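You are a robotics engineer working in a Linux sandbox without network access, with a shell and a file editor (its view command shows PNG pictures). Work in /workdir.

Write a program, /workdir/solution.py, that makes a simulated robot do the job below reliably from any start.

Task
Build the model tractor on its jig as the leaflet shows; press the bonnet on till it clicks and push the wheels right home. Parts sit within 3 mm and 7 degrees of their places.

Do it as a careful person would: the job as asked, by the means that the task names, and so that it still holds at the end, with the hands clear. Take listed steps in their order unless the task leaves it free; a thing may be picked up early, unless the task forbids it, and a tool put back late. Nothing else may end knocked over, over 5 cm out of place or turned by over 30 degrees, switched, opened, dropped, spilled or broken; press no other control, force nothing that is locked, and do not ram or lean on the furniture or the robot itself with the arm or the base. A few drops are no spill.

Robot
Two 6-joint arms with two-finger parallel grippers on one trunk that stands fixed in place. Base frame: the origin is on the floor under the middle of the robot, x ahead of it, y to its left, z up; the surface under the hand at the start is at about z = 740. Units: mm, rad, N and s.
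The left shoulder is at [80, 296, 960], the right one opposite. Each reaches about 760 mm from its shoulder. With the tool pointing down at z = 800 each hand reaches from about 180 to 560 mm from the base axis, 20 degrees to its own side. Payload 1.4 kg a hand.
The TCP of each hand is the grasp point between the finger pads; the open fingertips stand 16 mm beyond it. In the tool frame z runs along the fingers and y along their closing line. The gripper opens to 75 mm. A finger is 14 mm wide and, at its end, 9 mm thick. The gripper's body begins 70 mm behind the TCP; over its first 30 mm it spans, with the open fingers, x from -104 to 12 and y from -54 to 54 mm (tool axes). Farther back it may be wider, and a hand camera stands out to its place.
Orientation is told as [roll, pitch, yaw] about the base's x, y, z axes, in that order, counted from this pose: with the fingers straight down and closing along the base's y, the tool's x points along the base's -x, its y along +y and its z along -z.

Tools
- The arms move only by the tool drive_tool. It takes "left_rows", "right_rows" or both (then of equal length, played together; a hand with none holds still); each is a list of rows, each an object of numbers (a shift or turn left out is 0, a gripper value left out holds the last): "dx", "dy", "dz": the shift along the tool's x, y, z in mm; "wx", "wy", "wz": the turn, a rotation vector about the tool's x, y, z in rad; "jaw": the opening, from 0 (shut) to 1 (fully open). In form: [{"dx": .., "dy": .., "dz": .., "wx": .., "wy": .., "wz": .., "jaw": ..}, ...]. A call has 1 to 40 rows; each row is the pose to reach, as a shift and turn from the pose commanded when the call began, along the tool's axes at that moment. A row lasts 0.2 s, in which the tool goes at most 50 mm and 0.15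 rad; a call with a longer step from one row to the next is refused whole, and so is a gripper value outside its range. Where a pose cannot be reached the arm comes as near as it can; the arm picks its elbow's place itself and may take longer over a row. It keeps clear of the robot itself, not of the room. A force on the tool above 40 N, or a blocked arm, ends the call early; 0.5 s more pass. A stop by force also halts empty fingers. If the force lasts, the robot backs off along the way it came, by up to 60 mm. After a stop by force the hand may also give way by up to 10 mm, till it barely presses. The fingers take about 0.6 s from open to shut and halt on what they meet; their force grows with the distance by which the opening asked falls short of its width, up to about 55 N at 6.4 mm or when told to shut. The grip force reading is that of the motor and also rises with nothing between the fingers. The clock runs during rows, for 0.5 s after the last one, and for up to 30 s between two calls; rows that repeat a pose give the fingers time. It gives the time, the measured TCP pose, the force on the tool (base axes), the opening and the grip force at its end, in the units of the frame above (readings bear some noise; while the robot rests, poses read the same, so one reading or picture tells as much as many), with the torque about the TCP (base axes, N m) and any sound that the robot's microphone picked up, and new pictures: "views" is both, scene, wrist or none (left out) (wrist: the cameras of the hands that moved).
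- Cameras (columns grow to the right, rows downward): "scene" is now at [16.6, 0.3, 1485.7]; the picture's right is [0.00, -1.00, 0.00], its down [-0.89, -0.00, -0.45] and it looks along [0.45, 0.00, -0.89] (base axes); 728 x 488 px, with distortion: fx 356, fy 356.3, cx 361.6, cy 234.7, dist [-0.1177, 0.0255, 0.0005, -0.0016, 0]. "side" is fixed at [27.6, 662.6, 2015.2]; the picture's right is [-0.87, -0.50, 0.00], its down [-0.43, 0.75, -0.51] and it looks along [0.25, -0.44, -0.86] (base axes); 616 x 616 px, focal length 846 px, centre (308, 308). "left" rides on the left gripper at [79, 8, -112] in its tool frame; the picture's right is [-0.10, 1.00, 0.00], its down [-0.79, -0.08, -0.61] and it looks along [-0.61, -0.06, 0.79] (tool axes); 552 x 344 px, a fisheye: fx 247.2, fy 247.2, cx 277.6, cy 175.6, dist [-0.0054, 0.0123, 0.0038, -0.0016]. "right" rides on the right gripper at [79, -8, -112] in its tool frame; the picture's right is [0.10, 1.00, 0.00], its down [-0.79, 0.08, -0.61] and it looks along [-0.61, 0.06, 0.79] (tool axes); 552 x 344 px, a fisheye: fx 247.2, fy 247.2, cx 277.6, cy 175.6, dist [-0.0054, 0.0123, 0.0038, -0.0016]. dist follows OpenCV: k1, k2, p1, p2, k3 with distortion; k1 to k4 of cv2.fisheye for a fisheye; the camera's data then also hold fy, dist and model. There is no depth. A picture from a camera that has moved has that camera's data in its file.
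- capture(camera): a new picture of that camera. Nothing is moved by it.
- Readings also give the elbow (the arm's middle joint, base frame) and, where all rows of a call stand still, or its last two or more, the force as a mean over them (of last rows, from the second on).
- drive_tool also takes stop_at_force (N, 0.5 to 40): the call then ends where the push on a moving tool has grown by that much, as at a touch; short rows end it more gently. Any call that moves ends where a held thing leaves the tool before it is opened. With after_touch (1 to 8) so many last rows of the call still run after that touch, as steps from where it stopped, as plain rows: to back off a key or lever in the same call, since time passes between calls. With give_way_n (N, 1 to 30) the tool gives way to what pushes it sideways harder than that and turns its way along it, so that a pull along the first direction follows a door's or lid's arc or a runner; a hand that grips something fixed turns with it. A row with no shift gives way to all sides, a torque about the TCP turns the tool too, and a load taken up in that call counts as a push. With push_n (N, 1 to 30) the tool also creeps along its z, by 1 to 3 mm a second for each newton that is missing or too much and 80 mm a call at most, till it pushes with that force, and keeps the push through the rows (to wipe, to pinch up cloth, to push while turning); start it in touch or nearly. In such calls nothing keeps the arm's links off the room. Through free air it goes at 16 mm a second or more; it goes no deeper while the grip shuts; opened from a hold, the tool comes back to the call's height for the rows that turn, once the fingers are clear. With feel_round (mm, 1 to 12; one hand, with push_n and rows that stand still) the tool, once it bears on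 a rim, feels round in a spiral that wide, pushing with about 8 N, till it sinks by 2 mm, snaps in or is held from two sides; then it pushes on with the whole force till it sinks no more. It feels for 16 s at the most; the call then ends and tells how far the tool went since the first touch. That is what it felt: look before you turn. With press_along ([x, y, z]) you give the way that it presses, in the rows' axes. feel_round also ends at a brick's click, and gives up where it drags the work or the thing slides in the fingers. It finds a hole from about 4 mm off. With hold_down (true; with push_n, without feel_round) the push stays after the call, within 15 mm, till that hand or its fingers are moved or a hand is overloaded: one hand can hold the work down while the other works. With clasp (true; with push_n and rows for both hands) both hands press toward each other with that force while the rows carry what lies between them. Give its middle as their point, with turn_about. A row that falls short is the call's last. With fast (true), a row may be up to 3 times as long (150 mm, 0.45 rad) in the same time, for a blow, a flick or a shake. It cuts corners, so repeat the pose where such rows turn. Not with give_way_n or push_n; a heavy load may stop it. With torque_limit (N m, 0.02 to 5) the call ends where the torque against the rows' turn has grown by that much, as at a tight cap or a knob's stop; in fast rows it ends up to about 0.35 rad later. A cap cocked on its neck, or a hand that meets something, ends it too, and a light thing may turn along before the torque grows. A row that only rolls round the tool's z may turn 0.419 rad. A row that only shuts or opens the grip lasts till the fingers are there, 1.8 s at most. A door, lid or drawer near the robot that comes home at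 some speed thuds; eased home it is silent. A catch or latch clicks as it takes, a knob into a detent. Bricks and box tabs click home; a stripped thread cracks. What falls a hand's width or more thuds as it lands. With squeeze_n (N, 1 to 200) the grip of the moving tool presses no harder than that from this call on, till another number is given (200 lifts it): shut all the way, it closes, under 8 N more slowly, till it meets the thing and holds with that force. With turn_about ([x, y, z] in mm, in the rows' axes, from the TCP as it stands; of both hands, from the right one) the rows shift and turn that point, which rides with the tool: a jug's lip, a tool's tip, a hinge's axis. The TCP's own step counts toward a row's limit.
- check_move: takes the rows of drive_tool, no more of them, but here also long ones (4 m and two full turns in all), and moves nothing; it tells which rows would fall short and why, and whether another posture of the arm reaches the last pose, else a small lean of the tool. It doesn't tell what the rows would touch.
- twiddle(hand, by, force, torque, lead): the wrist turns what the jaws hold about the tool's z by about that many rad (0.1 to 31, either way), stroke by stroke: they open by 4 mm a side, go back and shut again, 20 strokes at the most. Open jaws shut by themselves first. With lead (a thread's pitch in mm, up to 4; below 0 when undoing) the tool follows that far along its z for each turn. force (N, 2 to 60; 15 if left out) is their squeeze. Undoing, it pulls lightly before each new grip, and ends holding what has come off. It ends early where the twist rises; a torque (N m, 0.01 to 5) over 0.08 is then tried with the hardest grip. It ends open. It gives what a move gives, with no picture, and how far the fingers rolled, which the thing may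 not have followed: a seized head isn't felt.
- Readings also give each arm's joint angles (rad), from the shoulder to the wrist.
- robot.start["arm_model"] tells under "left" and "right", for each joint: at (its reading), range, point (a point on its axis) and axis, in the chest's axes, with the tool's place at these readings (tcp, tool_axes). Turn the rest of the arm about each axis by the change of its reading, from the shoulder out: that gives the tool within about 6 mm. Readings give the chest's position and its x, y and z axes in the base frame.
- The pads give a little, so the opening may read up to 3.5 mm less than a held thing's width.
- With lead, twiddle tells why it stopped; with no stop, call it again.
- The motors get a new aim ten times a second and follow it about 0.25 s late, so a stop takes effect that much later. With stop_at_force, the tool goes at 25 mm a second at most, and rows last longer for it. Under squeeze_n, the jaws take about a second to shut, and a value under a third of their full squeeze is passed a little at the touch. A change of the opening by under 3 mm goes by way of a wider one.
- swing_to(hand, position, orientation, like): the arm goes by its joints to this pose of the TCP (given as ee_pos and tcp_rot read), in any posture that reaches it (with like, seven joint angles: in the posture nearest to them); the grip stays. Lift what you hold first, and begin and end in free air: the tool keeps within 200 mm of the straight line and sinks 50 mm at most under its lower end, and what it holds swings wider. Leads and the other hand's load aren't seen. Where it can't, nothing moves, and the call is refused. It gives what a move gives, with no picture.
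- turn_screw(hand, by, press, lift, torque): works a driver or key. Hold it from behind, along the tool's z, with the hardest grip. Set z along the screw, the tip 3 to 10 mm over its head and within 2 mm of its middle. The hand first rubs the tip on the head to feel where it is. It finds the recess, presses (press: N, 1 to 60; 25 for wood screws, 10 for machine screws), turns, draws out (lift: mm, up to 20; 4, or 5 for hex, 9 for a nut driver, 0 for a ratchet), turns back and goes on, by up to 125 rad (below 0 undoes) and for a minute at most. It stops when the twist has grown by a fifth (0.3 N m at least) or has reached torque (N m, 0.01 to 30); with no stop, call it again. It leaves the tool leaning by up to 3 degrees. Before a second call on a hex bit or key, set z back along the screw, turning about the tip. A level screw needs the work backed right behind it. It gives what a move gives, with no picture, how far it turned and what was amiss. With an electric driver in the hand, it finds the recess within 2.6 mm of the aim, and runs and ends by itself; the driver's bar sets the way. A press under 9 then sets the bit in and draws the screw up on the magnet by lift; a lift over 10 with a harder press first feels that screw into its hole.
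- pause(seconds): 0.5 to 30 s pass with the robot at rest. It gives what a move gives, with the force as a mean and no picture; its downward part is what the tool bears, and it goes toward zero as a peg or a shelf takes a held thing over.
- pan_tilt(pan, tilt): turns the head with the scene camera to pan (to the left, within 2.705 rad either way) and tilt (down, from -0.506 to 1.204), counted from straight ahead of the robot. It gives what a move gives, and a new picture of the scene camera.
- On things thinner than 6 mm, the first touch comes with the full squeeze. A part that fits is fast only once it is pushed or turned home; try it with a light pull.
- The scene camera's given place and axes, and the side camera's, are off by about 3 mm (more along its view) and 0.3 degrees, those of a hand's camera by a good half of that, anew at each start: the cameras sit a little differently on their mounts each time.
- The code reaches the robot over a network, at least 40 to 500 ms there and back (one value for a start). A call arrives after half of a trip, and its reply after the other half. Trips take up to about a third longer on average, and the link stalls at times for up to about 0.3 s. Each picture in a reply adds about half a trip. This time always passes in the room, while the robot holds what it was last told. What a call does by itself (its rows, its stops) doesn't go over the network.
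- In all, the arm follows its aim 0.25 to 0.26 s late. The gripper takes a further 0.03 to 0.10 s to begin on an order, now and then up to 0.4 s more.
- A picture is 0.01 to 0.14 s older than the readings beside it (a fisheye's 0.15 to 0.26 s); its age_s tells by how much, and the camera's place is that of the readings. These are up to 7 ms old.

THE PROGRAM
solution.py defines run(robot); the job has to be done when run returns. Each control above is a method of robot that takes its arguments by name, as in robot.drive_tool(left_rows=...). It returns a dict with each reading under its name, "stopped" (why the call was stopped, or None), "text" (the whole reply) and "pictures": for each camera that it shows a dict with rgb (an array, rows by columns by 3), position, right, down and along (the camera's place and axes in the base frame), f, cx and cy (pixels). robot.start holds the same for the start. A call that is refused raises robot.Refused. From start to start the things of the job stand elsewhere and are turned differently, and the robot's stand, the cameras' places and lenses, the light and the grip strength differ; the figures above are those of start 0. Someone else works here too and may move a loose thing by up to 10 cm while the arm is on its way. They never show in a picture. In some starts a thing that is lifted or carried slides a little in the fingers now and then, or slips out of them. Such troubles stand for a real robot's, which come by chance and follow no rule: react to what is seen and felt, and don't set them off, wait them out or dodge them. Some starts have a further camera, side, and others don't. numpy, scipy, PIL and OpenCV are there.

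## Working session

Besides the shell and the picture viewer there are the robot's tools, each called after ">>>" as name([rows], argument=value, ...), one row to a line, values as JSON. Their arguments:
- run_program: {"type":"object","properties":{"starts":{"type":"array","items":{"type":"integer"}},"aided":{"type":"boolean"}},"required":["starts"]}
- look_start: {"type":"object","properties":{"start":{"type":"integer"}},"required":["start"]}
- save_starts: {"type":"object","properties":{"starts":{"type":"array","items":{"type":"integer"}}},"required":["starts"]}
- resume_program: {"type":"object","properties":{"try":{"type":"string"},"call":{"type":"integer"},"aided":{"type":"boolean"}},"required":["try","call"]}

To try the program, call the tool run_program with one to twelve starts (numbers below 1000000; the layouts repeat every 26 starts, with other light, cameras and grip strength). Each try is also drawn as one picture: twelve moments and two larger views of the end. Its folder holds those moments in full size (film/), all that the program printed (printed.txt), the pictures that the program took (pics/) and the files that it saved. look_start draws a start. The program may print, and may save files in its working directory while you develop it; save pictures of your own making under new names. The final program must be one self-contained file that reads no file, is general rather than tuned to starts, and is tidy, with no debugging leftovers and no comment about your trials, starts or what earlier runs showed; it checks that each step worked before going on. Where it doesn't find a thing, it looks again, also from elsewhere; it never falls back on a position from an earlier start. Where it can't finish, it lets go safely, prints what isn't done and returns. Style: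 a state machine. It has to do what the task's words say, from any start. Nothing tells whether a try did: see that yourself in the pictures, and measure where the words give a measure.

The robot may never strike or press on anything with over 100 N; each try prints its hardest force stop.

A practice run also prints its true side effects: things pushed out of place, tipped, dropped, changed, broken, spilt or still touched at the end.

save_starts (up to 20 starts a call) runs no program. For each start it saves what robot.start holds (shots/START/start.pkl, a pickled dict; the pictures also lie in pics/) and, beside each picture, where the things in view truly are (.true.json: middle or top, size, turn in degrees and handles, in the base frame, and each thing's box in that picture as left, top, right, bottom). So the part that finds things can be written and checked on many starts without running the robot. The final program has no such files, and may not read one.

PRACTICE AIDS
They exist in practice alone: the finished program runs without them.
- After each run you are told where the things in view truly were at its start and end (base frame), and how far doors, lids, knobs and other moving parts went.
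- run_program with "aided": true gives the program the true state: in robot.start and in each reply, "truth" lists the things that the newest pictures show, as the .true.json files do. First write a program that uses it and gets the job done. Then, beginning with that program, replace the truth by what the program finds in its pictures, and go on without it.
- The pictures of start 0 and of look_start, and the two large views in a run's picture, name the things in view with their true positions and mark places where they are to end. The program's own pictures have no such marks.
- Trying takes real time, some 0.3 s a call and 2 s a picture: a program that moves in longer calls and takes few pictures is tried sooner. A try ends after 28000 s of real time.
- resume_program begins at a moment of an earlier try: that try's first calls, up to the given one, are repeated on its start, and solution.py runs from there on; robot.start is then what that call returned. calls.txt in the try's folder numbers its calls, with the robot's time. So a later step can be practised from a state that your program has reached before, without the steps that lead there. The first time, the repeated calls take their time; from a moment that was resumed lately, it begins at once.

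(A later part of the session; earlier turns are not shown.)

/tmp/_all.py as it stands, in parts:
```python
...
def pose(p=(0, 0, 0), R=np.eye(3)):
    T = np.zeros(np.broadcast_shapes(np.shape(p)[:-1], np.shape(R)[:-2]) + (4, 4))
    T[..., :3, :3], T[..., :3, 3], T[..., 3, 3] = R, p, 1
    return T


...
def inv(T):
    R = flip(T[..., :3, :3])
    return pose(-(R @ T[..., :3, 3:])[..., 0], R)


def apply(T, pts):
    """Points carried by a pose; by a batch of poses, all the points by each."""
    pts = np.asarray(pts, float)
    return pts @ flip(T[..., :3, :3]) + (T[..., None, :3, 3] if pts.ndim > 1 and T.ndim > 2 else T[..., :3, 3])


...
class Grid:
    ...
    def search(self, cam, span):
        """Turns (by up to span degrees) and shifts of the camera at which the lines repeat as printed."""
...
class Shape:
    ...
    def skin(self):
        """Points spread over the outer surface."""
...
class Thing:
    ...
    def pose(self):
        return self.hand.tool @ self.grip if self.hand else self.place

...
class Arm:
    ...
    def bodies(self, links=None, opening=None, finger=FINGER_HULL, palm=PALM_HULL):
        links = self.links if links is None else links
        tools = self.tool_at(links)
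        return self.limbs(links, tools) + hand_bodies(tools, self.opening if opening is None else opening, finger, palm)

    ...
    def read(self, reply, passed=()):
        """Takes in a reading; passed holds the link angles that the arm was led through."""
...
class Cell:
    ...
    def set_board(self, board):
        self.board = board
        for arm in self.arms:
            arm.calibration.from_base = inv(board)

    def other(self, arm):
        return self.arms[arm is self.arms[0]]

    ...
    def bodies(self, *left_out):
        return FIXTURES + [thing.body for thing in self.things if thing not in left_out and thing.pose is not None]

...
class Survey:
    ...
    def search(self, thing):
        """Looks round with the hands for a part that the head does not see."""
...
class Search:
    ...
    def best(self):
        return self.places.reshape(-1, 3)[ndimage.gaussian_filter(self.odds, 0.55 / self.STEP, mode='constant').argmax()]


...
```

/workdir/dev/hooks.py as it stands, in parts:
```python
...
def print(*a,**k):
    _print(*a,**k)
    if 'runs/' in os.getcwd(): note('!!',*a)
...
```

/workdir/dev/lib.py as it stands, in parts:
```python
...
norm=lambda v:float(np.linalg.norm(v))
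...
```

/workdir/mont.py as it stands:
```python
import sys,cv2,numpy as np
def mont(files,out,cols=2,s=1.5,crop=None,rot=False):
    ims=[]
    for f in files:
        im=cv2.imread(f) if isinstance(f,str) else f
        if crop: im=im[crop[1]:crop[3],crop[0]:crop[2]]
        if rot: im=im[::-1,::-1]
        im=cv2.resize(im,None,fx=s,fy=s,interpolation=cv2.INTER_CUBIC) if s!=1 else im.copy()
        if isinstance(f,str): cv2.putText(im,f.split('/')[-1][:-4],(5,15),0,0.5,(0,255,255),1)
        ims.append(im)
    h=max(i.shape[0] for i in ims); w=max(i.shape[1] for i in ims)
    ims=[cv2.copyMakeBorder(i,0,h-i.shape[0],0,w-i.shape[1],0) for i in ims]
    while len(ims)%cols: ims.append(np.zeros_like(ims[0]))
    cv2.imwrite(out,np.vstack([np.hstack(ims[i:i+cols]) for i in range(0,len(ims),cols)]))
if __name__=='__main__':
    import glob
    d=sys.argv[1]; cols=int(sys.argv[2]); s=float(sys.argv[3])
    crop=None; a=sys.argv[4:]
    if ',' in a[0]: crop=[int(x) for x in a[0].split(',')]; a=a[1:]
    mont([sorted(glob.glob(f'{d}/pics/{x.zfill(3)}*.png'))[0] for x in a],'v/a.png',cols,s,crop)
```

>>> run_program(starts=[0,1,2], aided=true)

```text
start 0: the program ran to its end; ended at 159 s after 257 calls; force stops 0; side effects: none; picture: runs/027_start0/film.png
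truly, at the start (base frame, mm): engine block middle [315.0, 376.0, 761.0], turned 39.0 degrees; radiator middle [581.0, 125.0, 770.0], turned 112.0 degrees; exhaust stack middle [475.0, 210.0, 776.0], turned -90.0 degrees; steering wheel middle [506.0, 369.0, 747.0], turned -12.0 degrees; tractor seat middle [282.0, 250.0, 759.0], turned 35.0 degrees; mudguard middle [570.0, 284.0, 759.0], turned -148.0 degrees; big rear wheel middle [340.0, -140.0, 791.0], turned -90.0 degrees; small front wheel middle [555.0, -85.0, 774.0], turned -90.0 degrees; mudguard middle [570.0, 193.0, 759.0], turned -140.0 degrees; big rear wheel middle [440.0, -200.0, 791.0], turned -90.0 degrees; small front wheel middle [555.0, -180.0, 774.0], turned -90.0 degrees; bonnet middle [384.0, 347.0, 766.0], turned 93.0 degrees; tractor chassis middle [420.0, 50.0, 816.0], turned -90.0 degrees; tractor kit board middle [455.0, 50.0, 769.0], turned -90.0 degrees
truly, at the end (base frame, mm): engine block middle [315.0, 376.0, 761.0], turned 39.0 degrees; radiator middle [581.0, 125.0, 770.0], turned 112.0 degrees; exhaust stack middle [475.0, 210.0, 776.0], turned -90.0 degrees; steering wheel middle [506.0, 369.0, 747.0], turned -12.0 degrees; tractor seat middle [282.0, 250.0, 759.0], turned 35.0 degrees; mudguard middle [570.0, 284.0, 759.0], turned -148.0 degrees; big rear wheel middle [340.0, -140.0, 791.0], turned -90.0 degrees; small front wheel middle [555.0, -85.0, 774.0], turned -90.0 degrees; mudguard middle [570.0, 193.0, 759.0], turned -140.0 degrees; big rear wheel middle [440.0, -200.0, 791.0], turned -90.0 degrees; small front wheel middle [555.0, -180.0, 774.0], turned -90.0 degrees; bonnet middle [384.0, 347.0, 766.0], turned 93.0 degrees; tractor chassis middle [420.0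, 50.0, 816.0], turned -90.0 degrees
right hand would fall short: row 22, 23, 24, 25, 26, 27, 28, 29, 30, 31, 32, 33, 34, 35, 36, 37, 38, 39, 40 (row 22: the arm would meet the other arm; short by 10.0 mm and 0.052 rad; no clear posture reaches the last pose from here) ['stopped', 'text', 'right hand would fall short', 'truth', 'pictures']
right hand would fall short: row 22, 23, 24, 25, 26, 27, 28, 29, 30, 31, 32, 33, 34, 35, 36, 37, 38, 39, 40 (row 22: the arm would meet the other arm; short by 9.0 mm and 0.017 rad; no clear posture reaches the last pose from here; it does with the tool turned by [-0.122, 0.157, 0.175] rad about the base axes) ['stopped', 'text', 'right hand would fall short', 'truth', 'pictures']
t: 156.5
left_ee_pos: [309.7, 337.1, 1060.8]
left_tcp_rot: [0.004, -0.434, 0.253]
left_force: [2.3, 1.3, 2.6]
left_moment: [-0.04, 0.11, -0.07]
left_gripper_width: 74.9
left_grip_force: 0.1
left_joint angles: [-0.131, -0.255, 0.0, 1.735, 1.232, 1.627, 0.112]
left_elbow: [15.3, 296.8, 1217.5]
right_ee_pos: [297.9, -370.9, 1113.3]
right_tcp_rot: [-0.007, -0.539, -0.277]
right_force: [0.7, 1.5, -3.3]
right_moment: [0.07, -0.13, -0.02]
right_gripper_width: 74.8
right_grip_force: 0.1
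right_joint angles: [-0.286, -0.284, 0.0, 1.56, 1.326, 1.574, -0.007]
right_elbow: [8.8, -286.3, 1214.4]
chest position: [0.1, 0.2, 960.1]
chest axes: [[1.0, 0.0, 0.0], [0.0, 1.0, 0.0], [0.0, 0.0, 1.0]]
head pan, tilt: [0.003, 1.107]
[-7.8 -1.7 -0.4|-0.8 2.3 -2.0]
 157.6
[-1.2 -0.5 1.3|-0.5 0.7 -0.7]
 158.7
[-1.3 -0.4 1.2|-0.5 0.7 -0.7]

start 1: the program ran to its end; ended at 129 s after 257 calls; force stops 0; side effects: none; picture: runs/027_start1/film.png
truly, at the start (base frame, mm): engine block middle [353.0, 58.0, 765.0], turned 46.0 degrees; radiator middle [503.0, 373.0, 760.0], turned -98.0 degrees; exhaust stack middle [525.0, 160.0, 776.0], turned -90.0 degrees; steering wheel middle [545.0, 309.0, 756.0], turned -3.0 degrees; tractor seat middle [392.0, 210.0, 769.0], turned -74.0 degrees; mudguard middle [415.0, 128.0, 759.0], turned -13.0 degrees; big rear wheel middle [390.0, -190.0, 791.0], turned -90.0 degrees; small front wheel middle [605.0, -135.0, 774.0], turned -90.0 degrees; mudguard middle [553.0, -178.0, 759.0], turned 138.0 degrees; big rear wheel middle [490.0, -250.0, 791.0], turned -90.0 degrees; small front wheel middle [605.0, -230.0, 774.0], turned -90.0 degrees; bonnet middle [508.0, 221.0, 766.0], turned 12.0 degrees; tractor chassis middle [470.0, 0.0, 816.0], turned -90.0 degrees; tractor kit board middle [505.0, 0.0, 769.0], turned -90.0 degrees
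truly, at the end (base frame, mm): engine block middle [353.0, 58.0, 765.0], turned 46.0 degrees; radiator middle [503.0, 373.0, 760.0], turned -98.0 degrees; exhaust stack middle [525.0, 160.0, 776.0], turned -90.0 degrees; steering wheel middle [545.0, 309.0, 756.0], turned -3.0 degrees; tractor seat middle [392.0, 210.0, 769.0], turned -74.0 degrees; mudguard middle [415.0, 128.0, 759.0], turned -13.0 degrees; big rear wheel middle [390.0, -190.0, 791.0], turned -90.0 degrees; small front wheel middle [605.0, -135.0, 774.0], turned -90.0 degrees; mudguard middle [553.0, -178.0, 759.0], turned 138.0 degrees; big rear wheel middle [490.0, -250.0, 791.0], turned -90.0 degrees; small front wheel middle [605.0, -230.0, 774.0], turned -90.0 degrees; bonnet middle [508.0, 221.0, 766.0], turned 12.0 degrees
every row is in reach ['stopped', 'text', 'every row is in reach', 'truth', 'pictures']
every row is in reach ['stopped', 'text', 'every row is in reach', 'truth', 'pictures']
t: 126.7
left_ee_pos: [312.1, 344.9, 1064.1]
left_tcp_rot: [0.019, -0.463, 0.246]
left_force: [0.4, 0.4, 2.1]
left_moment: [0.0, 0.12, -0.06]
left_gripper_width: 75.1
left_grip_force: 0.0
left_joint angles: [-0.152, -0.265, 0.0, 1.737, 1.211, 1.632, 0.084]
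left_elbow: [11.6, 292.9, 1214.3]
right_ee_pos: [296.8, -369.7, 1113.4]
right_tcp_rot: [0.011, -0.534, -0.313]
right_force: [2.5, 0.6, 2.4]
right_moment: [0.05, -0.15, -0.02]
right_gripper_width: 75.0
right_grip_force: 0.1
right_joint angles: [-0.288, -0.286, 0.0, 1.559, 1.335, 1.573, 0.021]
right_elbow: [9.5, -282.7, 1216.6]
chest position: [-0.1, 0.1, 960.0]
chest axes: [[1.0, 0.0, 0.0], [0.0, 1.0, 0.0], [0.0, 0.0, 1.0]]
head pan, tilt: [-0.061, 1.026]
[-7.5 -0.6 1.6|-0.6 1.6 -1.6]
 127.6
[-1.9 0.5 2.2|-0.3 0.3 -0.4]
 128.6
[-2.0 0.6 2.2|-0.3 0.3 -0.4]

start 2: the program ran to its end; ended at 93 s after 257 calls; force stops 0; side effects: none; picture: runs/027_start2/film.png
truly, at the start (base frame, mm): engine block middle [414.0, 368.0, 755.0], turned 98.0 degrees; radiator middle [262.0, 236.0, 760.0], turned -45.0 degrees; exhaust stack middle [475.0, 160.0, 776.0], turned -90.0 degrees; steering wheel middle [435.0, 293.0, 756.0], turned 88.0 degrees; tractor seat middle [604.0, 73.0, 769.0], turned 125.0 degrees; mudguard middle [466.0, 116.0, 759.0], turned 3.0 degrees; big rear wheel middle [340.0, -190.0, 791.0], turned -90.0 degrees; small front wheel middle [555.0, -135.0, 774.0], turned -90.0 degrees; mudguard middle [484.0, -221.0, 759.0], turned -98.0 degrees; big rear wheel middle [440.0, -250.0, 791.0], turned -90.0 degrees; small front wheel middle [555.0, -230.0, 774.0], turned -90.0 degrees; bonnet middle [405.0, 206.0, 766.0], turned -90.0 degrees; tractor chassis middle [420.0, 0.0, 816.0], turned -90.0 degrees; tractor kit board middle [455.0, 0.0, 769.0], turned -90.0 degrees
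truly, at the end (base frame, mm): engine block middle [414.0, 368.0, 755.0], turned 98.0 degrees; radiator middle [262.0, 236.0, 760.0], turned -45.0 degrees; exhaust stack middle [475.0, 160.0, 776.0], turned -90.0 degrees; steering wheel middle [435.0, 293.0, 756.0], turned 88.0 degrees; tractor seat middle [604.0, 73.0, 769.0], turned 125.0 degrees; mudguard middle [466.0, 116.0, 759.0], turned 3.0 degrees; big rear wheel middle [340.0, -190.0, 791.0], turned -90.0 degrees; small front wheel middle [555.0, -135.0, 774.0], turned -90.0 degrees; mudguard middle [484.0, -221.0, 759.0], turned -98.0 degrees; big rear wheel middle [440.0, -250.0, 791.0], turned -90.0 degrees; small front wheel middle [555.0, -230.0, 774.0], turned -90.0 degrees; bonnet middle [405.0, 206.0, 766.0], turned -90.0 degrees
right hand would fall short: row 15, 16, 17, 18, 19, 20, 21, 22, 23, 24, 25, 26, 27, 28, 29, 30, 31, 32, 33, 34, 35, 36, 37, 38, 39, 40 (row 15: the arm would meet the other arm; short by 7.0 mm and 0.017 rad; no clear posture reaches the last pose from here; it does with the tool turned by [-0.052, -0.524, 0.0] rad about the base axes) ['stopped', 'text', 'right hand would fall short', 'truth', 'pictures']
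every row is in reach ['stopped', 'text', 'every row is in reach', 'truth', 'pictures']
t: 91.4
left_ee_pos: [314.1, 338.6, 1069.8]
left_tcp_rot: [0.004, -0.464, 0.256]
left_force: [2.7, 0.9, 2.6]
left_moment: [-0.01, 0.08, -0.06]
left_gripper_width: 74.8
left_grip_force: 0.1
left_joint angles: [-0.131, -0.257, 0.0, 1.707, 1.23, 1.63, 0.113]
left_elbow: [12.9, 293.7, 1213.4]
right_ee_pos: [297.4, -368.1, 1112.6]
right_tcp_rot: [0.007, -0.534, -0.285]
right_force: [2.7, 0.5, 2.5]
right_moment: [-0.1, -0.04, -0.01]
right_gripper_width: 75.0
right_grip_force: 0.1
right_joint angles: [-0.284, -0.284, 0.0, 1.56, 1.332, 1.564, 0.0]
right_elbow: [7.9, -285.6, 1213.9]
chest position: [0.1, 0.0, 959.8]
chest axes: [[1.0, 0.0, 0.0], [0.0, 1.0, 0.0], [0.0, 0.0, 1.0]]
head pan, tilt: [0.133, 1.049]
[-6.7 -1.2 -0.9|-0.8 2.4 -1.9]
 92.2
[-0.4 0.5 0.9|-0.5 0.7 -0.4]
 93.0
[-0.5 0.6 0.9|-0.5 0.7 -0.4]
```

```bash
cd /workdir; cat dev/lib.py | head -40; cat dev/world.py; sed -n 78,96p src/45_models.py; grep -n "FIELD_RANGE" src/*.py
```

```text
import glob, json, pickle, os, sys, time
_src = ''.join(open(f).read() + '\n\n' for f in sorted(glob.glob('/workdir/src/*.py')))
open('/tmp/_all.py','w').write(_src)
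exec(compile(_src, '/tmp/_all.py', 'exec'))
sys.path.insert(0,'/workdir')
from mont import mont
norm=lambda v:float(np.linalg.norm(v))
np.set_printoptions(precision=2, suppress=True, linewidth=170)
def loadpic(f):
    f=f[:-4] if f.endswith('.png') else f
    d=json.load(open(f+'.json')); d['rgb']=cv2.imread(f+'.png')[:,:,::-1].copy()
    for k in ('position','right','down','along'): d[k]=np.array(d[k])
    return d
def campose(d):
    R=np.stack([d['right'],d['down'],d['along']],1); u,s,vt=np.linalg.svd(R)
    return pose(d['position'],u@vt)
def save(f,rgb): cv2.imwrite(f,np.clip(rgb,0,255).astype(np.uint8)[:,:,::-1] if rgb.ndim==3 else np.clip(rgb,0,255).astype(np.uint8))
def truths(s):
    th={}
    for f in glob.glob(f'/workdir/shots/{s}/pics/*.true.json'):
        for t in json.load(open(f))['things']: th[(t['name'],tuple(t['centre']))]=t
    return list(th.values())
def board_true(s):
    ex=[t for t in truths(s%26) if t['name']=='exhaust stack'][0]['centre']
    return pose((ex[0]-55,ex[1]-160,750))
def plot(series,w=900,h=220,title=''):
    im=np.full((h,w,3),255,np.uint8); al=np.concatenate([np.asarray(s,float) for s in series]); lo,hi=al.min(),al.max()+1e-9
    cols=[(255,0,0),(0,0,255),(0,150,0),(200,0,200),(0,160,160),(120,120,0)]
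    if lo<0<hi: y=int(h-10-(0-lo)/(hi-lo)*(h-20)); cv2.line(im,(0,y),(w,y),(200,200,200))
    for s,c in zip(series,cols):
        p=np.stack([np.linspace(10,w-10,len(s)),h-10-(np.asarray(s)-lo)/(hi-lo)*(h-20)],1).astype(np.int32)
        cv2.polylines(im,[p],False,c,1)
        for q in p: cv2.circle(im,tuple(map(int,q)),2,c,-1)
    cv2.putText(im,f'{title} [{lo:.3g},{hi:.3g}]',(5,15),0,0.5,(0,0,0)); return im
def scatter(sets,w=450,h=260,title=''):
    im=np.full((h,w,3),255,np.uint8); al=np.concatenate([np.asarray(s,float) for s in sets]); lo,hi=al.min(0),al.max(0)+1e-9
    f=lambda p:(int(10+(p[0]-lo[0])/(hi[0]-lo[0])*(w-20)),int(h-10-(p[1]-lo[1])/(hi[1]-lo[1])*(h-20)))
    for x in range(-100,101,10): cv2.line(im,f((x,lo[1])),f((x,hi[1])),(225,225,225) if x else (150,150,150))
    for y in range(-100,101,5): cv2.line(im,f((lo[0],y)),f((hi[0],y)),(225,225,225) if y else (150,150,150))
    for s,c in zip(sets,[(255,0,0),(0,0,255),(0,150,0),(200,0,200),(0,160,160),(120,120,0)]):
exec(open('/workdir/dev/lib.py').read())
import inspect
def use(*fs):
    for f in fs: exec(compile(open('/workdir/dev/'+f).read(),f,'exec'),inspect.stack()[1].frame.f_globals)
use('hooks.py')
def fake_cell(s):
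    st=pickle.load(open(f'/workdir/shots/{s}/start.pkl','rb')); c=Cell(SimpleNamespace(start=st)); B=board_true(s); c.set_board(B)
    for a in c.arms: a.q=a.home.copy()
    c.things=[c.chassis]
    for t in truths(s%26):
        if t['name'] in NAMES and 'chassis' not in t['name']: c.things.append(Thing(*from_truth(t,B)))
    return c
def closeup(v,target,span,bodies=(),others=(),px=440,g=0.7,text=''):
    z=np.asarray(target,float)-v.eye; dist=norm(z); z=unit(z); x=unit(np.cross(z,EZ if z[2]>-0.97 else EX)); R=np.stack([x,np.cross(z,x),z],1); f=px*dist/span; q=(np.arange(px)-px/2+0.5)/f
    uv=v.lens.project(np.stack([*np.meshgrid(q,q),np.ones((px,px))],-1)@R.T@v.cam[:3,:3]).astype(np.float32)
    im=gam(cv2.remap(v.rgb,uv,None,cv2.INTER_LANCZOS4)[:,:,::-1].copy(),g)
    for k,(sh,T) in enumerate(bodies):
        E=sh.edges; eye=apply(inv(T),v.eye); d=E.p-eye; a,b=(E.n1*unit(d)).sum(1),(E.n2*unit(d)).sum(1)
        i=np.nonzero((a*b<0)|(E.sharp&(np.maximum(a,b)<-0.12)))[0]; i=i[v.sees(apply(T,E.p[i]),[o for o in others if o[0] is not sh])]; i=i[sh.hits(eye,unit(d[i]))[0]>size(d[i])-0.8]
        cc=(apply(T,E.p[i])-v.eye)@R
        for p in cc[:,:2]/cc[:,2:]*f+px/2-0.5: cv2.circle(im,(int(p[0]*8),int(p[1]*8)),7,[(0,255,0),(255,0,255),(0,255,255),(255,128,0)][k%4],-1,cv2.LINE_AA,3)
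    cv2.putText(im,text or '%.0f'%dist,(5,15),0,0.45,(0,255,255)); return im
def out(ims,cols=3,f='a'): mont(ims,f'/workdir/v/{f}.png',cols,1)
def surveys(run='020'):
    return {int(f.split('start')[1].split('/')[0]):unsnap(f) for f in sorted(glob.glob(f'/workdir/runs/{run}_start*/snap*survey.pkl'))}
def relocated(run='020'):
    S=surveys(run); f=f'/workdir/dev/cams{run}.pkl'
    if not os.path.exists(f):
        D={}
        for s,c in S.items():
            for a in c.arms:
                vs=[(i,v) for i,v in enumerate(c.views) if v.arm is a and v.trust==1]; k=Calibration(a.chain,a.mount,c.board)
                for (i,v),(q,sl,cam,w) in zip(vs,a.calibration.samples):
                    r=locate_camera(v.rgb,v.lens,k.camera(q,sl)[0],k.spread(q,sl))
                    if r: k.learn(q,sl,*r); D[s,i]=k.camera(q,sl)[0]
                D[s,a.side]=(k.terms,k.doubt,k.samples,k.rest)
        pickle.dump(D,open(f,'wb'))
    D=pickle.load(open(f,'rb'))
    for s,c in S.items():
        for a in c.arms: k=a.calibration; k.terms,k.doubt,k.samples,k.rest=D[s,a.side]
        for v in c.views+[c.head_view]: v.balance=white_balance(v.rgb,np.ones(3))
        v.cam=Grid(v.rgb,v.lens).settle(shifted(v.cam,-5*EZ),(3,2.5,2,2,1.5,1.5,1.5,1.2,1.2))[0]; v.eye=v.cam[:3,3]
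        for i,v in enumerate(c.views):
            if (s,i) in D: M=D[s,i]@inv(v.cam); v.cam=D[s,i]; v.eye=v.cam[:3,3]; n=0 if v.arm.side=='left' else 9; v.robot=[(sh,M@T if n<=j<n+9 else T) for j,(sh,T) in enumerate(v.robot)]
            else: v.trust=0.05
    return S
def versus(kind,T,tr,B):
    c=apply(T,CENTRE[kind])-(np.array(tr['centre'])-B[:3,3]); tilt=np.degrees(np.arccos(np.clip(T[2,2],-1,1))); yaw=np.degrees(np.arctan2(-T[1,1],-T[0,1]))
    per={'engine':180,'radiator':180,'steering wheel':120,'exhaust':1e-3}.get(kind,360)
    return c,tilt-tr.get('tilt',0),(yaw-tr['yaw']+per/2)%per-per/2
def loose(c): return [(t,tr) for t,tr in zip(c.things[1:],[t for t in c.truth if t['name'] in NAMES and 'chassis' not in t['name']])]
def outline(im,lens,cam,bodies,col=(0,255,0),s=1.0,off=(0,0)):
    for sh,T in bodies:
        for v,_ in sh.solids:
            p=apply(inv(cam)@T,v)
            if p[:,2].min()<5: continue
            uv=((lens.project(p)-off+0.5)*s-0.5)
            cv2.polylines(im,[(cv2.convexHull(uv.astype(np.float32))*8).astype(np.int32)],True,col,1,cv2.LINE_AA,3)
def job_of(run,start,name='end'):
    return unsnap(f'/workdir/runs/{run}_start{start}/snap_*{name}.pkl')[0]
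def why(c,arm,th,site,some,way_out,spare,over=8):
    tools=((site@symmetries(th.kind))[:,None]@some.tools).reshape(-1,4,4); op=np.tile(open_for(some.widths,spare),len(symmetries(th.kind))); w=np.tile(some.widths,len(symmetries(th.kind)))
    k=tools[:,2,2]<0.2; tools,op,w=tools[k],op[k],w[k]
    k=arm.chain.ik(c.board@tools)[1]>-0.05; tools,op,w=tools[k],op[k],w[k]
    if not len(tools): return 'unreachable'
    ends=np.stack([tools,backed(tools),shifted(tools,way_out),shifted(tools,-over*unit(way_out))]); links,m=arm.links_for(ends,1)
    bulk=corners(arm.limbs(links[:3],ends[:3])+[(PALM_HULL,ends[:3])]); whole=np.concatenate([bulk,corners(hand_bodies(ends[:3],op)[:2])],-2); ob=Obstacles(c.bodies(th))
    x,y,z=np.moveaxis(whole,-1,0)
    D=dict(reach=(m.min(0)-0.06)*100,tip=ground_distance(corners(hand_bodies(tools,op,FINGER,PALM))).min(-1)+0.5,bulk=ground_distance(bulk).min((0,2))-5,furn=furniture_distance(whole,c.board).min((0,2))-2,
      obst=np.min([ob.distance(hand_bodies(p,op),12.0) for p in (tools,backed(tools,20),backed(tools),shifted(tools,way_out))],0)-0.5)
    A=np.array(list(D.values())); ok=(A>=0).all(0); i=np.minimum(A,0).sum(0).argmax() if not ok.any() else A.min(0).argmax()
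    return f'{ok.sum()}/{len(tools)} best w{w[i]:.0f} z{np.round(tools[i,:3,2],1)} '+' '.join(f'{k}:{v[i]:.0f}' for k,v in D.items() if v[i]<0)
def why2(c,arm,th,site,some,way_out,spare,leans=None):
    o=[]
    for w in np.unique(some.widths):
        k=some.widths==w; tools=some.tools[k]
        if leans is not None: tools=np.concatenate([tools@l for l in leans if abs(l[1,2])*(w+15)<9])
        r=why(c,arm,th,site,SimpleNamespace(tools=tools,widths=np.full(len(tools),w)),way_out,spare)
        if r!='unreachable' and sum(map(float,[x.split(':')[1] for x in r.split() if ':' in x]))>-25: o.append(r.replace('best ',''))
    return arm.side[0]+': '+' | '.join(o)
def built(s,n):
    c=fake_cell(s)
    for t in c.things[1:]:
        if t.kind not in HOLDERS: t.place=set_down(t.shape,t.place) if beyond_mat(t.middle)>30 or beyond_mat(t.middle)<-30 else t.place
    for sl in SLOTS[:n]:
        t=[t for t in c.things if t.kind==sl.kind and not t.slot][0]; t.slot=sl; t.place=c.slot_pose(sl)[0]
    return c
    'rear wheel': Shape(wheel_solids(41.2, 10.05, 26.7, 7.5, 10.9, 4.1), 2.5),
}

FINGER_SOLIDS = loft([[(x, y, z) for x in (back, 5.9) for y in (inner, outer)] for z, back, inner, outer in (
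    (14.5, -5.4, -0.1, 2.4), (2.4, -17, 0, 4.25), (-17.6, -34.2, 1.1, 8.9), (-34.6, -50, 2.2, 16.7),
    (-55.6, -76, 4.1, 24.5), (-64, -76, 4.1, 24.5))], 'robot')
PALM_SOLIDS = (box((-104, 8), pm(47), (-100, -63), 'robot') + rod(2, (-44, 0), 30, (-200, -100), 'robot', 8)
               + box((-102, -70), pm(30), (-114, -100), 'robot'))
FINGER = Shape(FINGER_SOLIDS + box((-102, -76), (4, 25), (-64, -54), 'robot'), 2.5)
PALM = Shape(PALM_SOLIDS)
FINGER_HULL = Shape([(np.vstack([FINGER.corners, box(pm(7), (0, 9), (-20, 16), '')[0][0]]), 'robot')])
PALM_HULL = Shape(PALM_SOLIDS + box((-10, 62), pm(14), (-122, -104), 'robot')
                  + box((62, 102), pm(24), (-136, -94), 'robot'))
LIMB = Shape([(46 * unit(box(pm(1), pm(1), pm(1), '')[0][0].tolist() + [*np.eye(3), *-np.eye(3)]), 'robot')])


def finger_poses(tool, opening):
    finger = pose(np.multiply.outer(opening, EY / 2))
    return [tool @ finger, tool @ MIRROR_Y @ finger]
src/00_head.py:16:FIELD_RANGE = 22.0
src/40_shape.py:142:        origin = self.lo - FIELD_RANGE
src/40_shape.py:143:        count = np.ceil((self.hi - self.lo + 2 * FIELD_RANGE) / step).astype(int) + 1
src/55_world.py:58:    def distance(self, moving, limit=FIELD_RANGE, rough=False):
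src/65_cell.py:88:            need = np.minimum((room + effort(links[:, None] - ends) / 6).min(1), FIELD_RANGE - 2)
```

```bash
cd /workdir; cat > dev/p1a.py <<'E'
exec(open('/workdir/dev/world.py').read())
import re
from scipy.spatial import cKDTree
D=[]
for s in (0,1,2):
    st,out_=pickle.load(open(f'/workdir/runs/027_start{s}/probe.pkl','rb')); c=Cell(SimpleNamespace(start=st)); c.set_board(pose()); arms={a.side:a for a in c.arms}
    for side,qc,q,path,text in out_:
        A=arms[side]; B=c.other(A)
        m=re.search(r'\(row (\d+): ([^;]*);',text)
        bA=A.bodies(qc,75.)
        def dist(qb):
            bB=B.bodies(qb,75.); best=(999,)
            for i,(s1,T1) in enumerate(bA):
                for j,(s2,T2) in enumerate(bB):
                    if norm(apply(T1,s1.middle)-apply(T2,s2.middle))-s1.radius-s2.radius>min(best[0],120): continue
                    p1,p2=apply(T1,s1.skin[::3]),apply(T2,s2.skin[::3]); d,k=cKDTree(p1).query(p2); n=d.argmin()
                    if d[n]<best[0]: best=(d[n],i,j,apply(inv(bA[-1][1]),p1[k[n]]),apply(inv(bB[-1][1]),p2[n]))
            return best
        if m and 'other arm' in m[2]:
            r=int(m[1])-1; a,b=dist(path[r-1]),dist(path[r]); D.append(b); 
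            if b[0]>30: print(s,side,r,'%.0f %.0f'%(a[0],b[0]),b[1:])
        elif m: print('   ',m[2])
print(np.sort([d[0] for d in D]).round())
E
OMP_NUM_THREADS=1 timeout 500 python3 dev/p1a.py | sort | uniq -c | sort -k5 -n | tail -50
```

```text
      1     joint 6 at its end (1 is at the shoulder)
      1 [ 0.  0.  0.  1.  1.  1.  1.  1.  1.  1.  1.  1.  1.  1.  1.  1.  1.  1.  1.  1.  1.  1.  1.  1.  1.  1.  1.  1.  1.  1.  1.  1.  1.  1.  1.  1.  1.  1.  1.  1.  1.  1.
      1   1.  1.  1.  1.  1.  1.  1.  1.  1.  1.  1.  1.  1.  1.  1.  1.  1.  1.  1.  1.  1.  1.  2.  2.  2.  2.  2.  2.  2.  2.  2.  2.  2.  2.  2.  2.  2.  2.  2.  2.  2.  2.
      1   2.  2.  2.  2.  2.  2.  2.  2.  2.  2.  2.  2.  2.  2.  2.  2.  2.  2.  2.  2.  2.  2.  2.  2.  2.  2.  2.  2.  2.  2.  2.  2.  2.  2.  2.  2.  2.  2.  2.  2.  2.  2.
      1   2.  2.  2.  2.  2.  2.  2.  2.  2.  2.  2.  2.  2.  2.  2.  2.  2.  2.  2.  2.  2.  2.  2.  3.  3.  3.  3.  3.  3.  3.  3.  3.  3.  3.  3.  3.  3.  3.  3.  3.  3.  3.
      1   3.  3.  3.  3.  3.  3.  3.  3.  3.  3.  3.  3.  3.  3.  3.  3.  3.  3.  3.  3.  3.  3.  3.  3.  3.  3.  3.  3.  3.  3.  3.  3.  3.  3.  3.  3.  3.  3.  3.  3.  3.  3.
      1   3.  3.  4.  4.  4.  4.  4.  4.  4.  4.  4.  4.  4.  4.  4.  4.  4.  4.  4.  4.  4.  4.  4.  4.  4.  4.  4.  4.  4.  4.  4.  4.  5.  5.  5.  5.  5.  5.  5.  5.  5.  5.
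      1   5.  5.  5.  5.  5.  5.  5.  5.  5.  6.  6.  6.  6.  6.  6.  6.  6.  6.  7.  7.  7.  7.  7.  7.  7.  7.  7.  7.  7.  7.  7.  8.  8.  8.  8.  8.  8.  8.  8.  8.  8.  9.
      1   9.  9.  9.  9.  9.  9.  9. 10. 10. 10. 10. 10. 11. 11. 11. 11. 11. 12. 12. 12. 12. 12. 13. 13. 13. 13. 13. 13. 13. 13. 13. 14. 14. 14. 14. 14. 14. 15. 15. 15. 15. 16.
      1  17. 17. 17. 17. 17. 17. 17. 18. 18. 18. 19. 19. 19. 19. 19. 19. 19. 20. 20. 21. 22. 22. 22. 22. 22. 23. 24. 24. 24. 24. 24. 25. 25. 25. 25. 27. 27. 27. 27. 27. 27. 28.
      1  28. 28. 29. 29. 29. 29. 29. 30. 30. 30. 31. 33. 34. 34. 35. 36. 36. 37. 38. 38. 38. 39. 39. 40. 41. 41. 43. 45.]
      1 1 right 25 38 35 (5, 8, array([ -55.5,  -56.8, -166.9]), array([-104. ,   26.1,  -63. ]))
      1 1 right 35 38 37 (8, 7, array([-102.,  -20., -114.]), array([ -2.3, -46.5,  16. ]))
      1 0 right 39 39 31 (5, 6, array([ -26.7,   46.5, -147.4]), array([ 0., 42., 16.]))
      1 2 right 36 39 34 (5, 7, array([ -65. ,   47.1, -153.6]), array([  6.8, -48.9,   5. ]))
      1 2 right 20 40 30 (5, 5, array([ -88.5,   40.3, -177.2]), array([-117.3,   -6.4, -174.1]))
      1 2 right 20 41 36 (5, 8, array([ -47.5,   38.8, -200.3]), array([-104. ,  -15.7,  -63. ]))
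      1 2 right 16 42 33 (5, 8, array([ -53.3,   56. , -170.1]), array([-14.9, -47. , -92.4]))
      1 2 right 21 42 34 (5, 7, array([ -76. ,   47.7, -171.8]), array([-102. ,  -62.5,  -64. ]))
      1 1 right 34 43 38 (5, 7, array([ -66.5,  -51.3, -156.1]), array([-102. ,  -62.5,  -64. ]))
      1 0 right 31 44 36 (5, 7, array([ -62.3,   60.3, -164.1]), array([-102. ,  -62.5,  -64. ]))
      1 2 right 27 44 38 (5, 7, array([ -91.7,   40.6, -175.1]), array([-44.5, -54.5, -19. ]))
      1 1 right 34 45 40 (5, 7, array([ -42.2,  -62.2, -177.2]), array([-86.4, -62.5, -64. ]))
      1 2 right 24 45 38 (5, 5, array([ -81.3,   34.7, -186.2]), array([ -95.3,  -38.4, -170.1]))
      1 2 right 20 46 39 (5, 7, array([ -48.5,  -61.4, -179.5]), array([-88.4, -60.2, -44. ]))
      1 2 right 14 47 39 (5, 7, array([ -54.7,   56.2, -164. ]), array([-37.8, -62.3, -54.7]))
      1 2 right 19 47 41 (7, 7, array([-102. ,  -62.5,  -64. ]), array([-26.9, -62.2, -55. ]))
      1 2 right 19 49 41 (5, 7, array([ -84.1,   41.9, -177. ]), array([-61.3, -55.6, -24. ]))
      1 2 right 32 49 43 (5, 7, array([ -48.5,  -61.4, -179.5]), array([-52.2, -62.4, -57.1]))
      1 1 right 17 51 45 (5, 7, array([ -42.2,  -62.2, -177.2]), array([-102. ,  -62.5,  -64. ]))
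```

```bash
cd /workdir; cat src/70_plan.py; cat src/47_slots.py
```

```text
# ----------------------------------------------------------------------------------------------
# Grasps, and the order of grasps that takes a part from where it is to its slot
# ----------------------------------------------------------------------------------------------
def roof_pinch(degrees, x, line, width, price):
    """A pinch on a mudguard's roof, at some angle from its top."""
    R = spin(EX, degrees)[:3, :3]
    return R @ (x, 0, 48.4 if line is EZ else 45) - 9 * EZ, R @ line, width, price


# Where the pads may meet a part: the point between them, the closing line, the width, and a price.
PINCHES = {
    'engine': [((0, 0, 16), EX, 21.8, 0), ((0, 10, 16), EX, 21.8, 0.3), ((0, 0, 14), EY, 47.6, 0.2),
               ((0, 0, 15.1), EZ, 30.2, 0.4)],
    'radiator': [((0, 0, 29), EX, 23.8, 0), ((0, 0, 31), EY, 11.7, 0.2), ((0, 0, 20), EX, 23.8, 0.2),
                 ((0, 0, 9), EY, 11.7, 0.4)],
    'bonnet': [((0, y, 11), EX, 36.2, abs(y) / 50) for y in (0, -18, 18)],
    'exhaust': [((0, 0, 27), EX, 11.6, 0), ((0, 0, 17), EX, 11.6, 0.4)],
    'seat': [((0, -7, 23), EX, 27.1, 0), ((0, -11.5, 31), EY, 4.8, 0.8), ((0, -1, 19), EY, 25.4, 1.0),
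             ((0, -11.5, 31), EX, 26.6, 0.8), ((0, 0, 7), EX, 13.7, 0.3), ((0, 0, 7), EY, 13.7, 0.3)],
    'steering wheel': [((0, 0, 9.7), swung(EZ, deg(a), EX), 33.8, 0) for a in (0, 15, 30, 45)],
    'mudguard': [((7.4, 0, 28), EY, 63.8, 0), ((12, 0, 28), EY, 63.8, 0.3), ((0, 0, 10), EX, 3.6, 0.3)]
    + [roof_pinch(a, 7.4, EX, 18.4, 0.2 + abs(a) / 60) for a in (0, -25, 25)]
    + [roof_pinch(a, 11, EZ, 3.0, 0.4) for a in range(-33, 34, 11)],
    'front wheel': [((0, 0, 0), EY, 46.2, 0), ((0, 0, 16), EX, 11.9, 0.2)],
    'rear wheel': [((0, 0, 32), EX, 20.5, 0), ((0, 0, 35.5), EX, 20.5, 0.5), ((0, 0, 37.5), EX, 20.5, 1.0)],
}
BACK_OFF = 42.0
LIFT, HOVERS = 25.0, (21.0, 17.0, 13.0)
SPARE_TO_TAKE, SPARE_TO_LEAVE = 14.0, 8.0
REGRASP_PRICE = 3.0
LEANS = pose(9 * EZ) @ spin(EX, np.array([0, -9, 9, -18, 18])) @ pose(-9 * EZ)


def open_for(width, spare=SPARE_TO_TAKE):
    return np.minimum(width + spare, FULL_OPENING)


@lru_cache
def grasps(kind):
    """Tool poses in the part's frame that hold it, with their widths and prices."""
    rows = []
    for point, line, width, price in PINCHES[kind]:
        for fingers in swung(line, deg(np.arange(0, 360, 10)), unit(np.cross(line, EY if abs(line[0]) > 0.99 else EX))):
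            for y in (line, -line):
                R = np.stack([np.cross(y, fingers), y, fingers], 1)
                rows += [(pose(point - depth * fingers, R), width, price + extra) for depth, extra in ((6, 0), (11, 0.4))]
    tools, widths, prices = map(np.array, zip(*rows))
    part = Obstacles([(SHAPES[kind], pose())])
    good = np.ones(len(tools), bool)
    for back, opening, room in ((0, widths + 1, -1.2), (2, open_for(widths), 2.5), (BACK_OFF, 0, 3)):
        good &= part.distance(hand_bodies(backed(tools, back), opening), 6.0) > room
    return SimpleNamespace(tools=tools[good], widths=widths[good], prices=prices[good])


def backed(tools, distance=BACK_OFF):
    return tools @ pose(-distance * EZ)


def shortfall(value, good, least):
    return np.where(value < least, np.inf, (np.maximum(good - value, 0) / (good - least)) ** 2)


class Choices:
    """What each grasp costs an arm with a part at some sites, for each turn that leaves the part as it is
    and each lean of the hand that the closing fingers would even out.

    The prices begin as lower bounds; the room round the hand is checked only at sites that are asked about."""

    def __init__(self, cell, arm, thing, sites, some, way_out, spare, overshoot, leans):
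        self.cell, self.arm, self.obstacles = cell, arm, Obstacles(cell.bodies(thing))
        self.way_out, self.way_on = way_out, -overshoot * unit(way_out)
        turns = symmetries(thing.kind)
        self.places, self.leans = sites[:, None] @ np.tile(turns, (len(leans), 1, 1)), np.repeat(leans, len(turns), 0)
        self.some, self.openings = some, open_for(some.widths, spare)
        self.prices = np.full(self.places.shape[:2] + some.widths.shape, np.inf)
        which = np.nonzero(self.places[:, :, 2, :3] @ some.tools[:, :3, 2].T < 0.2)
        tools = self.tools(*which)
        near = arm.chain.ik(cell.board @ tools)[1] > 0
        which, tools = tuple(index[near] for index in which), tools[near]
        if len(tools):
            ground = ground_distance(corners(hand_bodies(tools, self.openings[which[2]], FINGER, PALM))).min(-1)
            uneven = np.abs(self.leans[which[1], 1, 2]) * (some.widths[which[2]] + 15)
            self.prices[which] = (shortfall(ground, 3.0, -0.5) + 3 * shortfall(-uneven, 0, -9) ** 0.5
                                  + 0.8 * np.maximum(tools[:, 2, 2] + 0.7, 0) + arm.dislike(tools))
        self.exact, self.least = np.isinf(self.prices), self.prices.min(1)

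    def tools(self, site, turns, grasp):
        return self.places[site, turns] @ self.some.tools[grasp] @ self.leans[turns]

    def step(self, kind, site, grasp):
        best = self.prices[site, :, grasp].argmin()
        return SimpleNamespace(kind=kind, arm=self.arm, place=self.places[site, best], lean=self.leans[best],
                               grasp=self.some.tools[grasp], width=self.some.widths[grasp])

    def check(self, site):
        """Makes the least prices at a site exact; tells whether any was not."""
        prices, exact = self.prices[site], self.exact[site]
        for rounds in count():
            which = np.nonzero(~exact[prices.argmin(0), np.arange(prices.shape[1])])[0]
            if len(which) == 0:
                self.least[site] = prices.min(0)
                return rounds > 0
            turns = prices[:, which].argmin(0)
            tools, openings = self.tools(site, turns, which), self.openings[which]
            ends = np.stack([tools, backed(tools), shifted(tools, self.way_out), shifted(tools, self.way_on)])
            links, margin = self.arm.links_for(ends, 1)
            bulk = corners(self.arm.limbs(links[:3], ends[:3]) + [(PALM_HULL, ends[:3])])
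            whole = np.concatenate([bulk, corners(hand_bodies(ends[:3], openings)[:2])], -2)
            grace = 1.5 * np.isinf(self.some.prices[which])
            extra = shortfall(margin.min(0) + grace / 75, 0.2, 0.05)
            extra += shortfall(ground_distance(bulk).min((0, 2)) + grace, 15, 5)
            extra += shortfall(furniture_distance(whole, self.cell.board).min((0, 2)) + grace, 25, 1)
            for passed in (tools, backed(tools, BACK_OFF / 2), backed(tools), shifted(tools, self.way_out)):
                good = np.isfinite(extra)
                room = self.obstacles.distance(hand_bodies(passed[good], openings[good]), 6.0)
                extra[good] += shortfall(room + grace[good], 6.0, 0.5) / 2
            prices[turns, which] += extra
            exact[turns, which] = True


class Meetings:
    """What it costs to pass a part in the air from each grasp of one arm to each grasp of the other."""

    def __init__(self, cell, giver, thing, some):
        self.cell, self.giver, self.taker, self.some = cell, giver, cell.other(giver), some
        turns = symmetries(thing.kind)
        self.turns = turns[::max(1, len(turns) // 16)]
        self.onward = (self.turns[:, None] @ some.tools).reshape(-1, 4, 4)
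        facing = (some.tools[:, :3, 2] @ self.onward[:, :3, 2].T).astype(np.float32)
        self.prices = REGRASP_PRICE + shortfall(-facing, 0.0, -0.5).astype(np.float32)
        self.exact, self.spots = np.isinf(self.prices), {}

    @cached_property
    def held_out(self):
        """Tool poses (base frame) in which the giver can hold a part out between the arms."""
        draw, n = self.cell.random.uniform, 4000
        tools = pose(np.stack([draw(300, 430, n), draw(-90, 90, n), draw(930, 1030, n)], 1),
                     Rotation.random(n, random_state=1).as_matrix())
        tools = tools[(self.giver.chain.ik(tools)[1] > 0.25) & (tools[:, 2, 2] < 0.2)][:250]
        return tools[self.prices_for(self.giver, tools) < 1]

    def prices_for(self, arm, tools):
        margin = np.minimum(*(arm.chain.ik(T)[1] for T in (tools, backed(tools, 50))))
        prices = shortfall(margin, 0.3, 0.1) + 0.5 * np.maximum(tools[..., 2, 2] + 0.5, 0)
        good = np.isfinite(prices)
        if good.any():
            tools = inv(self.cell.board) @ tools[good]
            pts = corners([(PALM_HULL, tools), (PALM_HULL, backed(tools, 50))])
            prices[good] += (shortfall(furniture_distance(pts, self.cell.board).min(-1), 40, 20) + arm.dislike(tools)
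                             + shortfall(pts[..., 2].min(-1), 150, 125))
        return prices

    def check(self, gives, takes):
        """Makes the prices of these pairs of grasps exact."""
        widths = self.some.widths
        for give in np.unique(gives):
            some = takes[gives == give]
            tools, openings = inv(self.some.tools[give]) @ self.onward[some], open_for(widths[some % len(widths)])
            extra = np.zeros(len(some))
            for opening, ours, theirs in ((widths[give], 0, 0), (widths[give], 0, 15), (open_for(widths[give]), 0, 0),
                                          (open_for(widths[give]), 15, 0)):
                good, hand = np.isfinite(extra), Obstacles(hand_bodies(backed(pose(), ours), opening))
                near = hand.distance(hand_bodies(backed(tools[good], theirs), openings[good]), 10.0)
                extra[good] += shortfall(near, 10.0, 4.0) / 3
            for i in np.nonzero(np.isfinite(extra))[0]:
                prices = self.prices_for(self.taker, self.held_out @ tools[i])
                extra[i] += prices.min()
                self.spots[give, some[i]] = inv(self.cell.board) @ self.held_out[prices.argmin()]
            self.prices[give, some] += extra
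            self.exact[give, some] = True


def resting_sites(cell, thing, least_steadiness):
    """Poses in which a part can be set down at free spots of the mat, and a price for each."""
    shape, spots = thing.shape, np.mgrid[-85:110:15, -265:270:15, 15:16].reshape(3, -1).T.astype(float)
    room = np.min([other.outside(apply(inv(T), spots)) for other, T in cell.bodies(thing)], 0)
    room = np.minimum(room - shape.radius, 60) * (beyond_mat(spots) < -shape.radius - 3)
    spots = [spots[np.argmax(room - size(spots[:, :2] - wish) / 6)] for wish in ((-40, 210), (-80, 0), (20, -150))]
    sites, prices = zip(*[(pose(spot) @ T @ pose(R=R) @ pose(-shape.middle), 10 / steadiness) for spot in spots
                          for steadiness, R in rests(thing.kind) if steadiness > least_steadiness for T in turns_about(EZ, 8)])
    return set_down(shape, np.array(sites)), np.array(prices)


def grasp_held(thing):
    return SimpleNamespace(tools=inv(thing.grip)[None], widths=np.array([thing.width]), prices=np.array([np.inf]))


def easiest_take(cell, thing, way_out):
    """The step that gets a part into a hand most easily, or None."""
    some, options = grasps(thing.kind), []
    for arm in cell.arms:
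        choices = Choices(cell, arm, thing, thing.place[None], some, way_out, SPARE_TO_TAKE, 3, LEANS[:1])
        choices.check(0)
        prices = choices.least[0] + some.prices
        options.append((prices.min(), choices.step('take', 0, prices.argmin())))
    price, step = min(options, key=lambda option: option[0])
    return step if np.isfinite(price) else None


def easiest_rest(cell, thing):
    """The step that sets a held part down most easily, or None."""
    sites, prices = resting_sites(cell, thing, 3)
    choices = Choices(cell, thing.hand, thing, sites, grasp_held(thing), EZ * LIFT, SPARE_TO_TAKE, 3, LEANS[:1])
    for site in range(len(sites)):
        choices.check(site)
    prices = prices + choices.least[:, 0]
    return choices.step('put_down', prices.argmin(), 0) if np.isfinite(prices.min()) else None


class Plan:
    """The cheapest way for a part into a slot, by at most two changes of grasp; step is what to do first."""

    def __init__(self, cell, thing, slot):
        self.cell, self.thing, self.some = cell, thing, grasps(thing.kind)
        if thing.hand:
            self.some = SimpleNamespace(**{key: np.concatenate([held, getattr(self.some, key)])
                                           for key, held in vars(grasp_held(thing)).items()})
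        place, way_out = cell.slot_pose(slot)
        self.fits = self.choices(place[None], way_out * (slot.depth + min(HOVERS)), SPARE_TO_LEAVE, 8)
        self.entry = np.full((2, len(self.some.tools)), np.inf)
        if thing.hand:
            self.entry[cell.arms.index(thing.hand), 0] = 0
        else:
            self.picks = self.choices(thing.place[None], leans=LEANS[:1] if thing.kind in HOLDERS else LEANS)
            for a, choices in enumerate(self.picks):
                choices.check(0)
                self.entry[a] = choices.least[0] + self.some.prices
        for choices in self.fits:
            choices.check(0)
        self.price, self.step = self.solve(0)
        for _ in range(300 if self.price > REGRASP_PRICE + 0.5 and np.isfinite(self.entry).any() else 0):
            solved = self.solve(2)
            if solved:
                self.price, self.step = solved
                break

    def choices(self, sites, way_out=EZ * LIFT, spare=SPARE_TO_TAKE, overshoot=8.0, leans=LEANS[:1]):
        return [Choices(self.cell, arm, self.thing, sites, self.some, way_out, spare, overshoot, leans)
                for arm in self.cell.arms]

    @cached_property
    def meetings(self):
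        return [Meetings(self.cell, arm, self.thing, self.some) for arm in self.cell.arms]

    @cached_property
    def stations(self):
        """The choices at free spots of the mat, with the part set down in each way; and each such site's price."""
        if self.thing.kind in HOLDERS:
            return self.choices(pose(1000 * EZ)[None]), np.array([np.inf])
        sites, prices = resting_sites(self.cell, self.thing, 9)
        return self.choices(sites), prices + REGRASP_PRICE

    def solve(self, changes):
        """The price and the first step; None if a lower bound on the way had to be made exact."""
        arms, some = self.cell.arms, self.some
        values, options = [np.array([choices.least[0] for choices in self.fits])], []
        for _ in range(changes):
            (stations, site_prices), onward = self.stations, values[-1] + some.prices
            from_site = site_prices + np.min([(stations[a].least + onward[a]).min(1) for a in (0, 1)], 0)
            by_site = [choices.least + from_site[:, None] for choices in stations]
            by_hand = [meetings.prices + np.tile(onward[1 - a], len(meetings.turns)).astype(np.float32)
                       for a, meetings in enumerate(self.meetings)]
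            options.append((by_site, by_hand))
            values.append(np.array([np.minimum.reduce([values[0][a], by_site[a].min(0), by_hand[a].min(1)]) for a in (0, 1)]))
        entry, price, steps = self.entry, (self.entry + values[-1]).min(), []
        while np.isfinite(price):
            a, g = np.unravel_index((entry + values[-1]).argmin(), entry.shape)
            if not steps and not self.thing.hand:
                steps.append(self.picks[a].step('take', 0, g))
            if values[0][a, g] <= values.pop()[a, g] if len(values) > 1 else True:
                steps.append(self.fits[a].step('insert', 0, g))
                note('  plan %.1f' % price, *[f'{step.kind}/{step.arm.side}' for step in steps])
                return price, steps[0]
            by_site, by_hand = options.pop()
            if by_site[a][:, g].min() <= by_hand[a][g].min():
                stations, site = self.stations[0], by_site[a][:, g].argmin()
                if any([choices.check(site) for choices in stations]):
                    return None
                steps.append(stations[a].step('put_down', site, g))
                entry = np.array([choices.least[site] + some.prices for choices in stations])
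            else:
                meetings, taken = self.meetings[a], by_hand[a][g].argmin()
                if not meetings.exact[g, taken]:
                    totals = np.where(meetings.exact, np.inf, by_hand[a] + entry[a][:, None].astype(np.float32))
                    rows = np.argsort(totals.min(1))[:4]
                    best = np.argsort(totals[rows], 1)[:, :50]
                    finite = np.isfinite(np.take_along_axis(totals[rows], best, 1))
                    meetings.check(rows[np.nonzero(finite)[0]], best[finite])
                    return None
                steps.append(SimpleNamespace(kind='hand_over', arm=arms[a], tool=meetings.spots[g, taken], lean=pose(),
                                             grasp=meetings.onward[taken], width=some.widths[taken % len(some.widths)]))
                entry = np.full(entry.shape, np.inf)
                entry[1 - a, taken % len(some.widths)] = 0
        return np.inf, None
# ----------------------------------------------------------------------------------------------
# The leaflet's steps
# ----------------------------------------------------------------------------------------------
def slot(name, place, depth, force=5.0, way_out=EZ, nose=0.0, on='chassis', clicks=False):
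    """Where a part belongs on what carries it, how deep it goes in, the push for it, the way that it comes out,
    and how far its leading face lies from its origin."""
    return SimpleNamespace(name=name, kind=name.split(',')[0], place=place, depth=depth, force=force,
                           way_out=np.asarray(way_out, float), nose=nose, on=on, clicks=clicks)


SIDES = ((1, 'right'), (-1, 'left'))
SLOTS = [
    slot('radiator', pose((0, 80.9, 45.9)), 5.8),
    slot('engine', pose((0, 39.8, 45.9)), 4.9),
    slot('bonnet', pose((0, 44.8, 71.9)), 14, 14, clicks=True),
    slot('exhaust', pose((0, 17.1, 22.0)), 9.6, on='bonnet'),
    slot('seat', pose((0, -56, 63.7)), 9.0),
    slot('steering wheel', pose((0, -16, 93.9)), 11.3),
    *[slot(f'mudguard, {side}', spin(EZ, 90 - 90 * s, (28 * s, -55, 58.7)), 10.0) for s, side in SIDES],
    *[slot(f'front wheel, {side}', pose((40.2 * s, 70, 32)), 16.4, 3, s * EX, 6.5) for s, side in SIDES],
    *[slot(f'rear wheel, {side}', pose((47 * s, -55, 50)), 24.2, 3, s * EX, 10.9) for s, side in SIDES],
]
```

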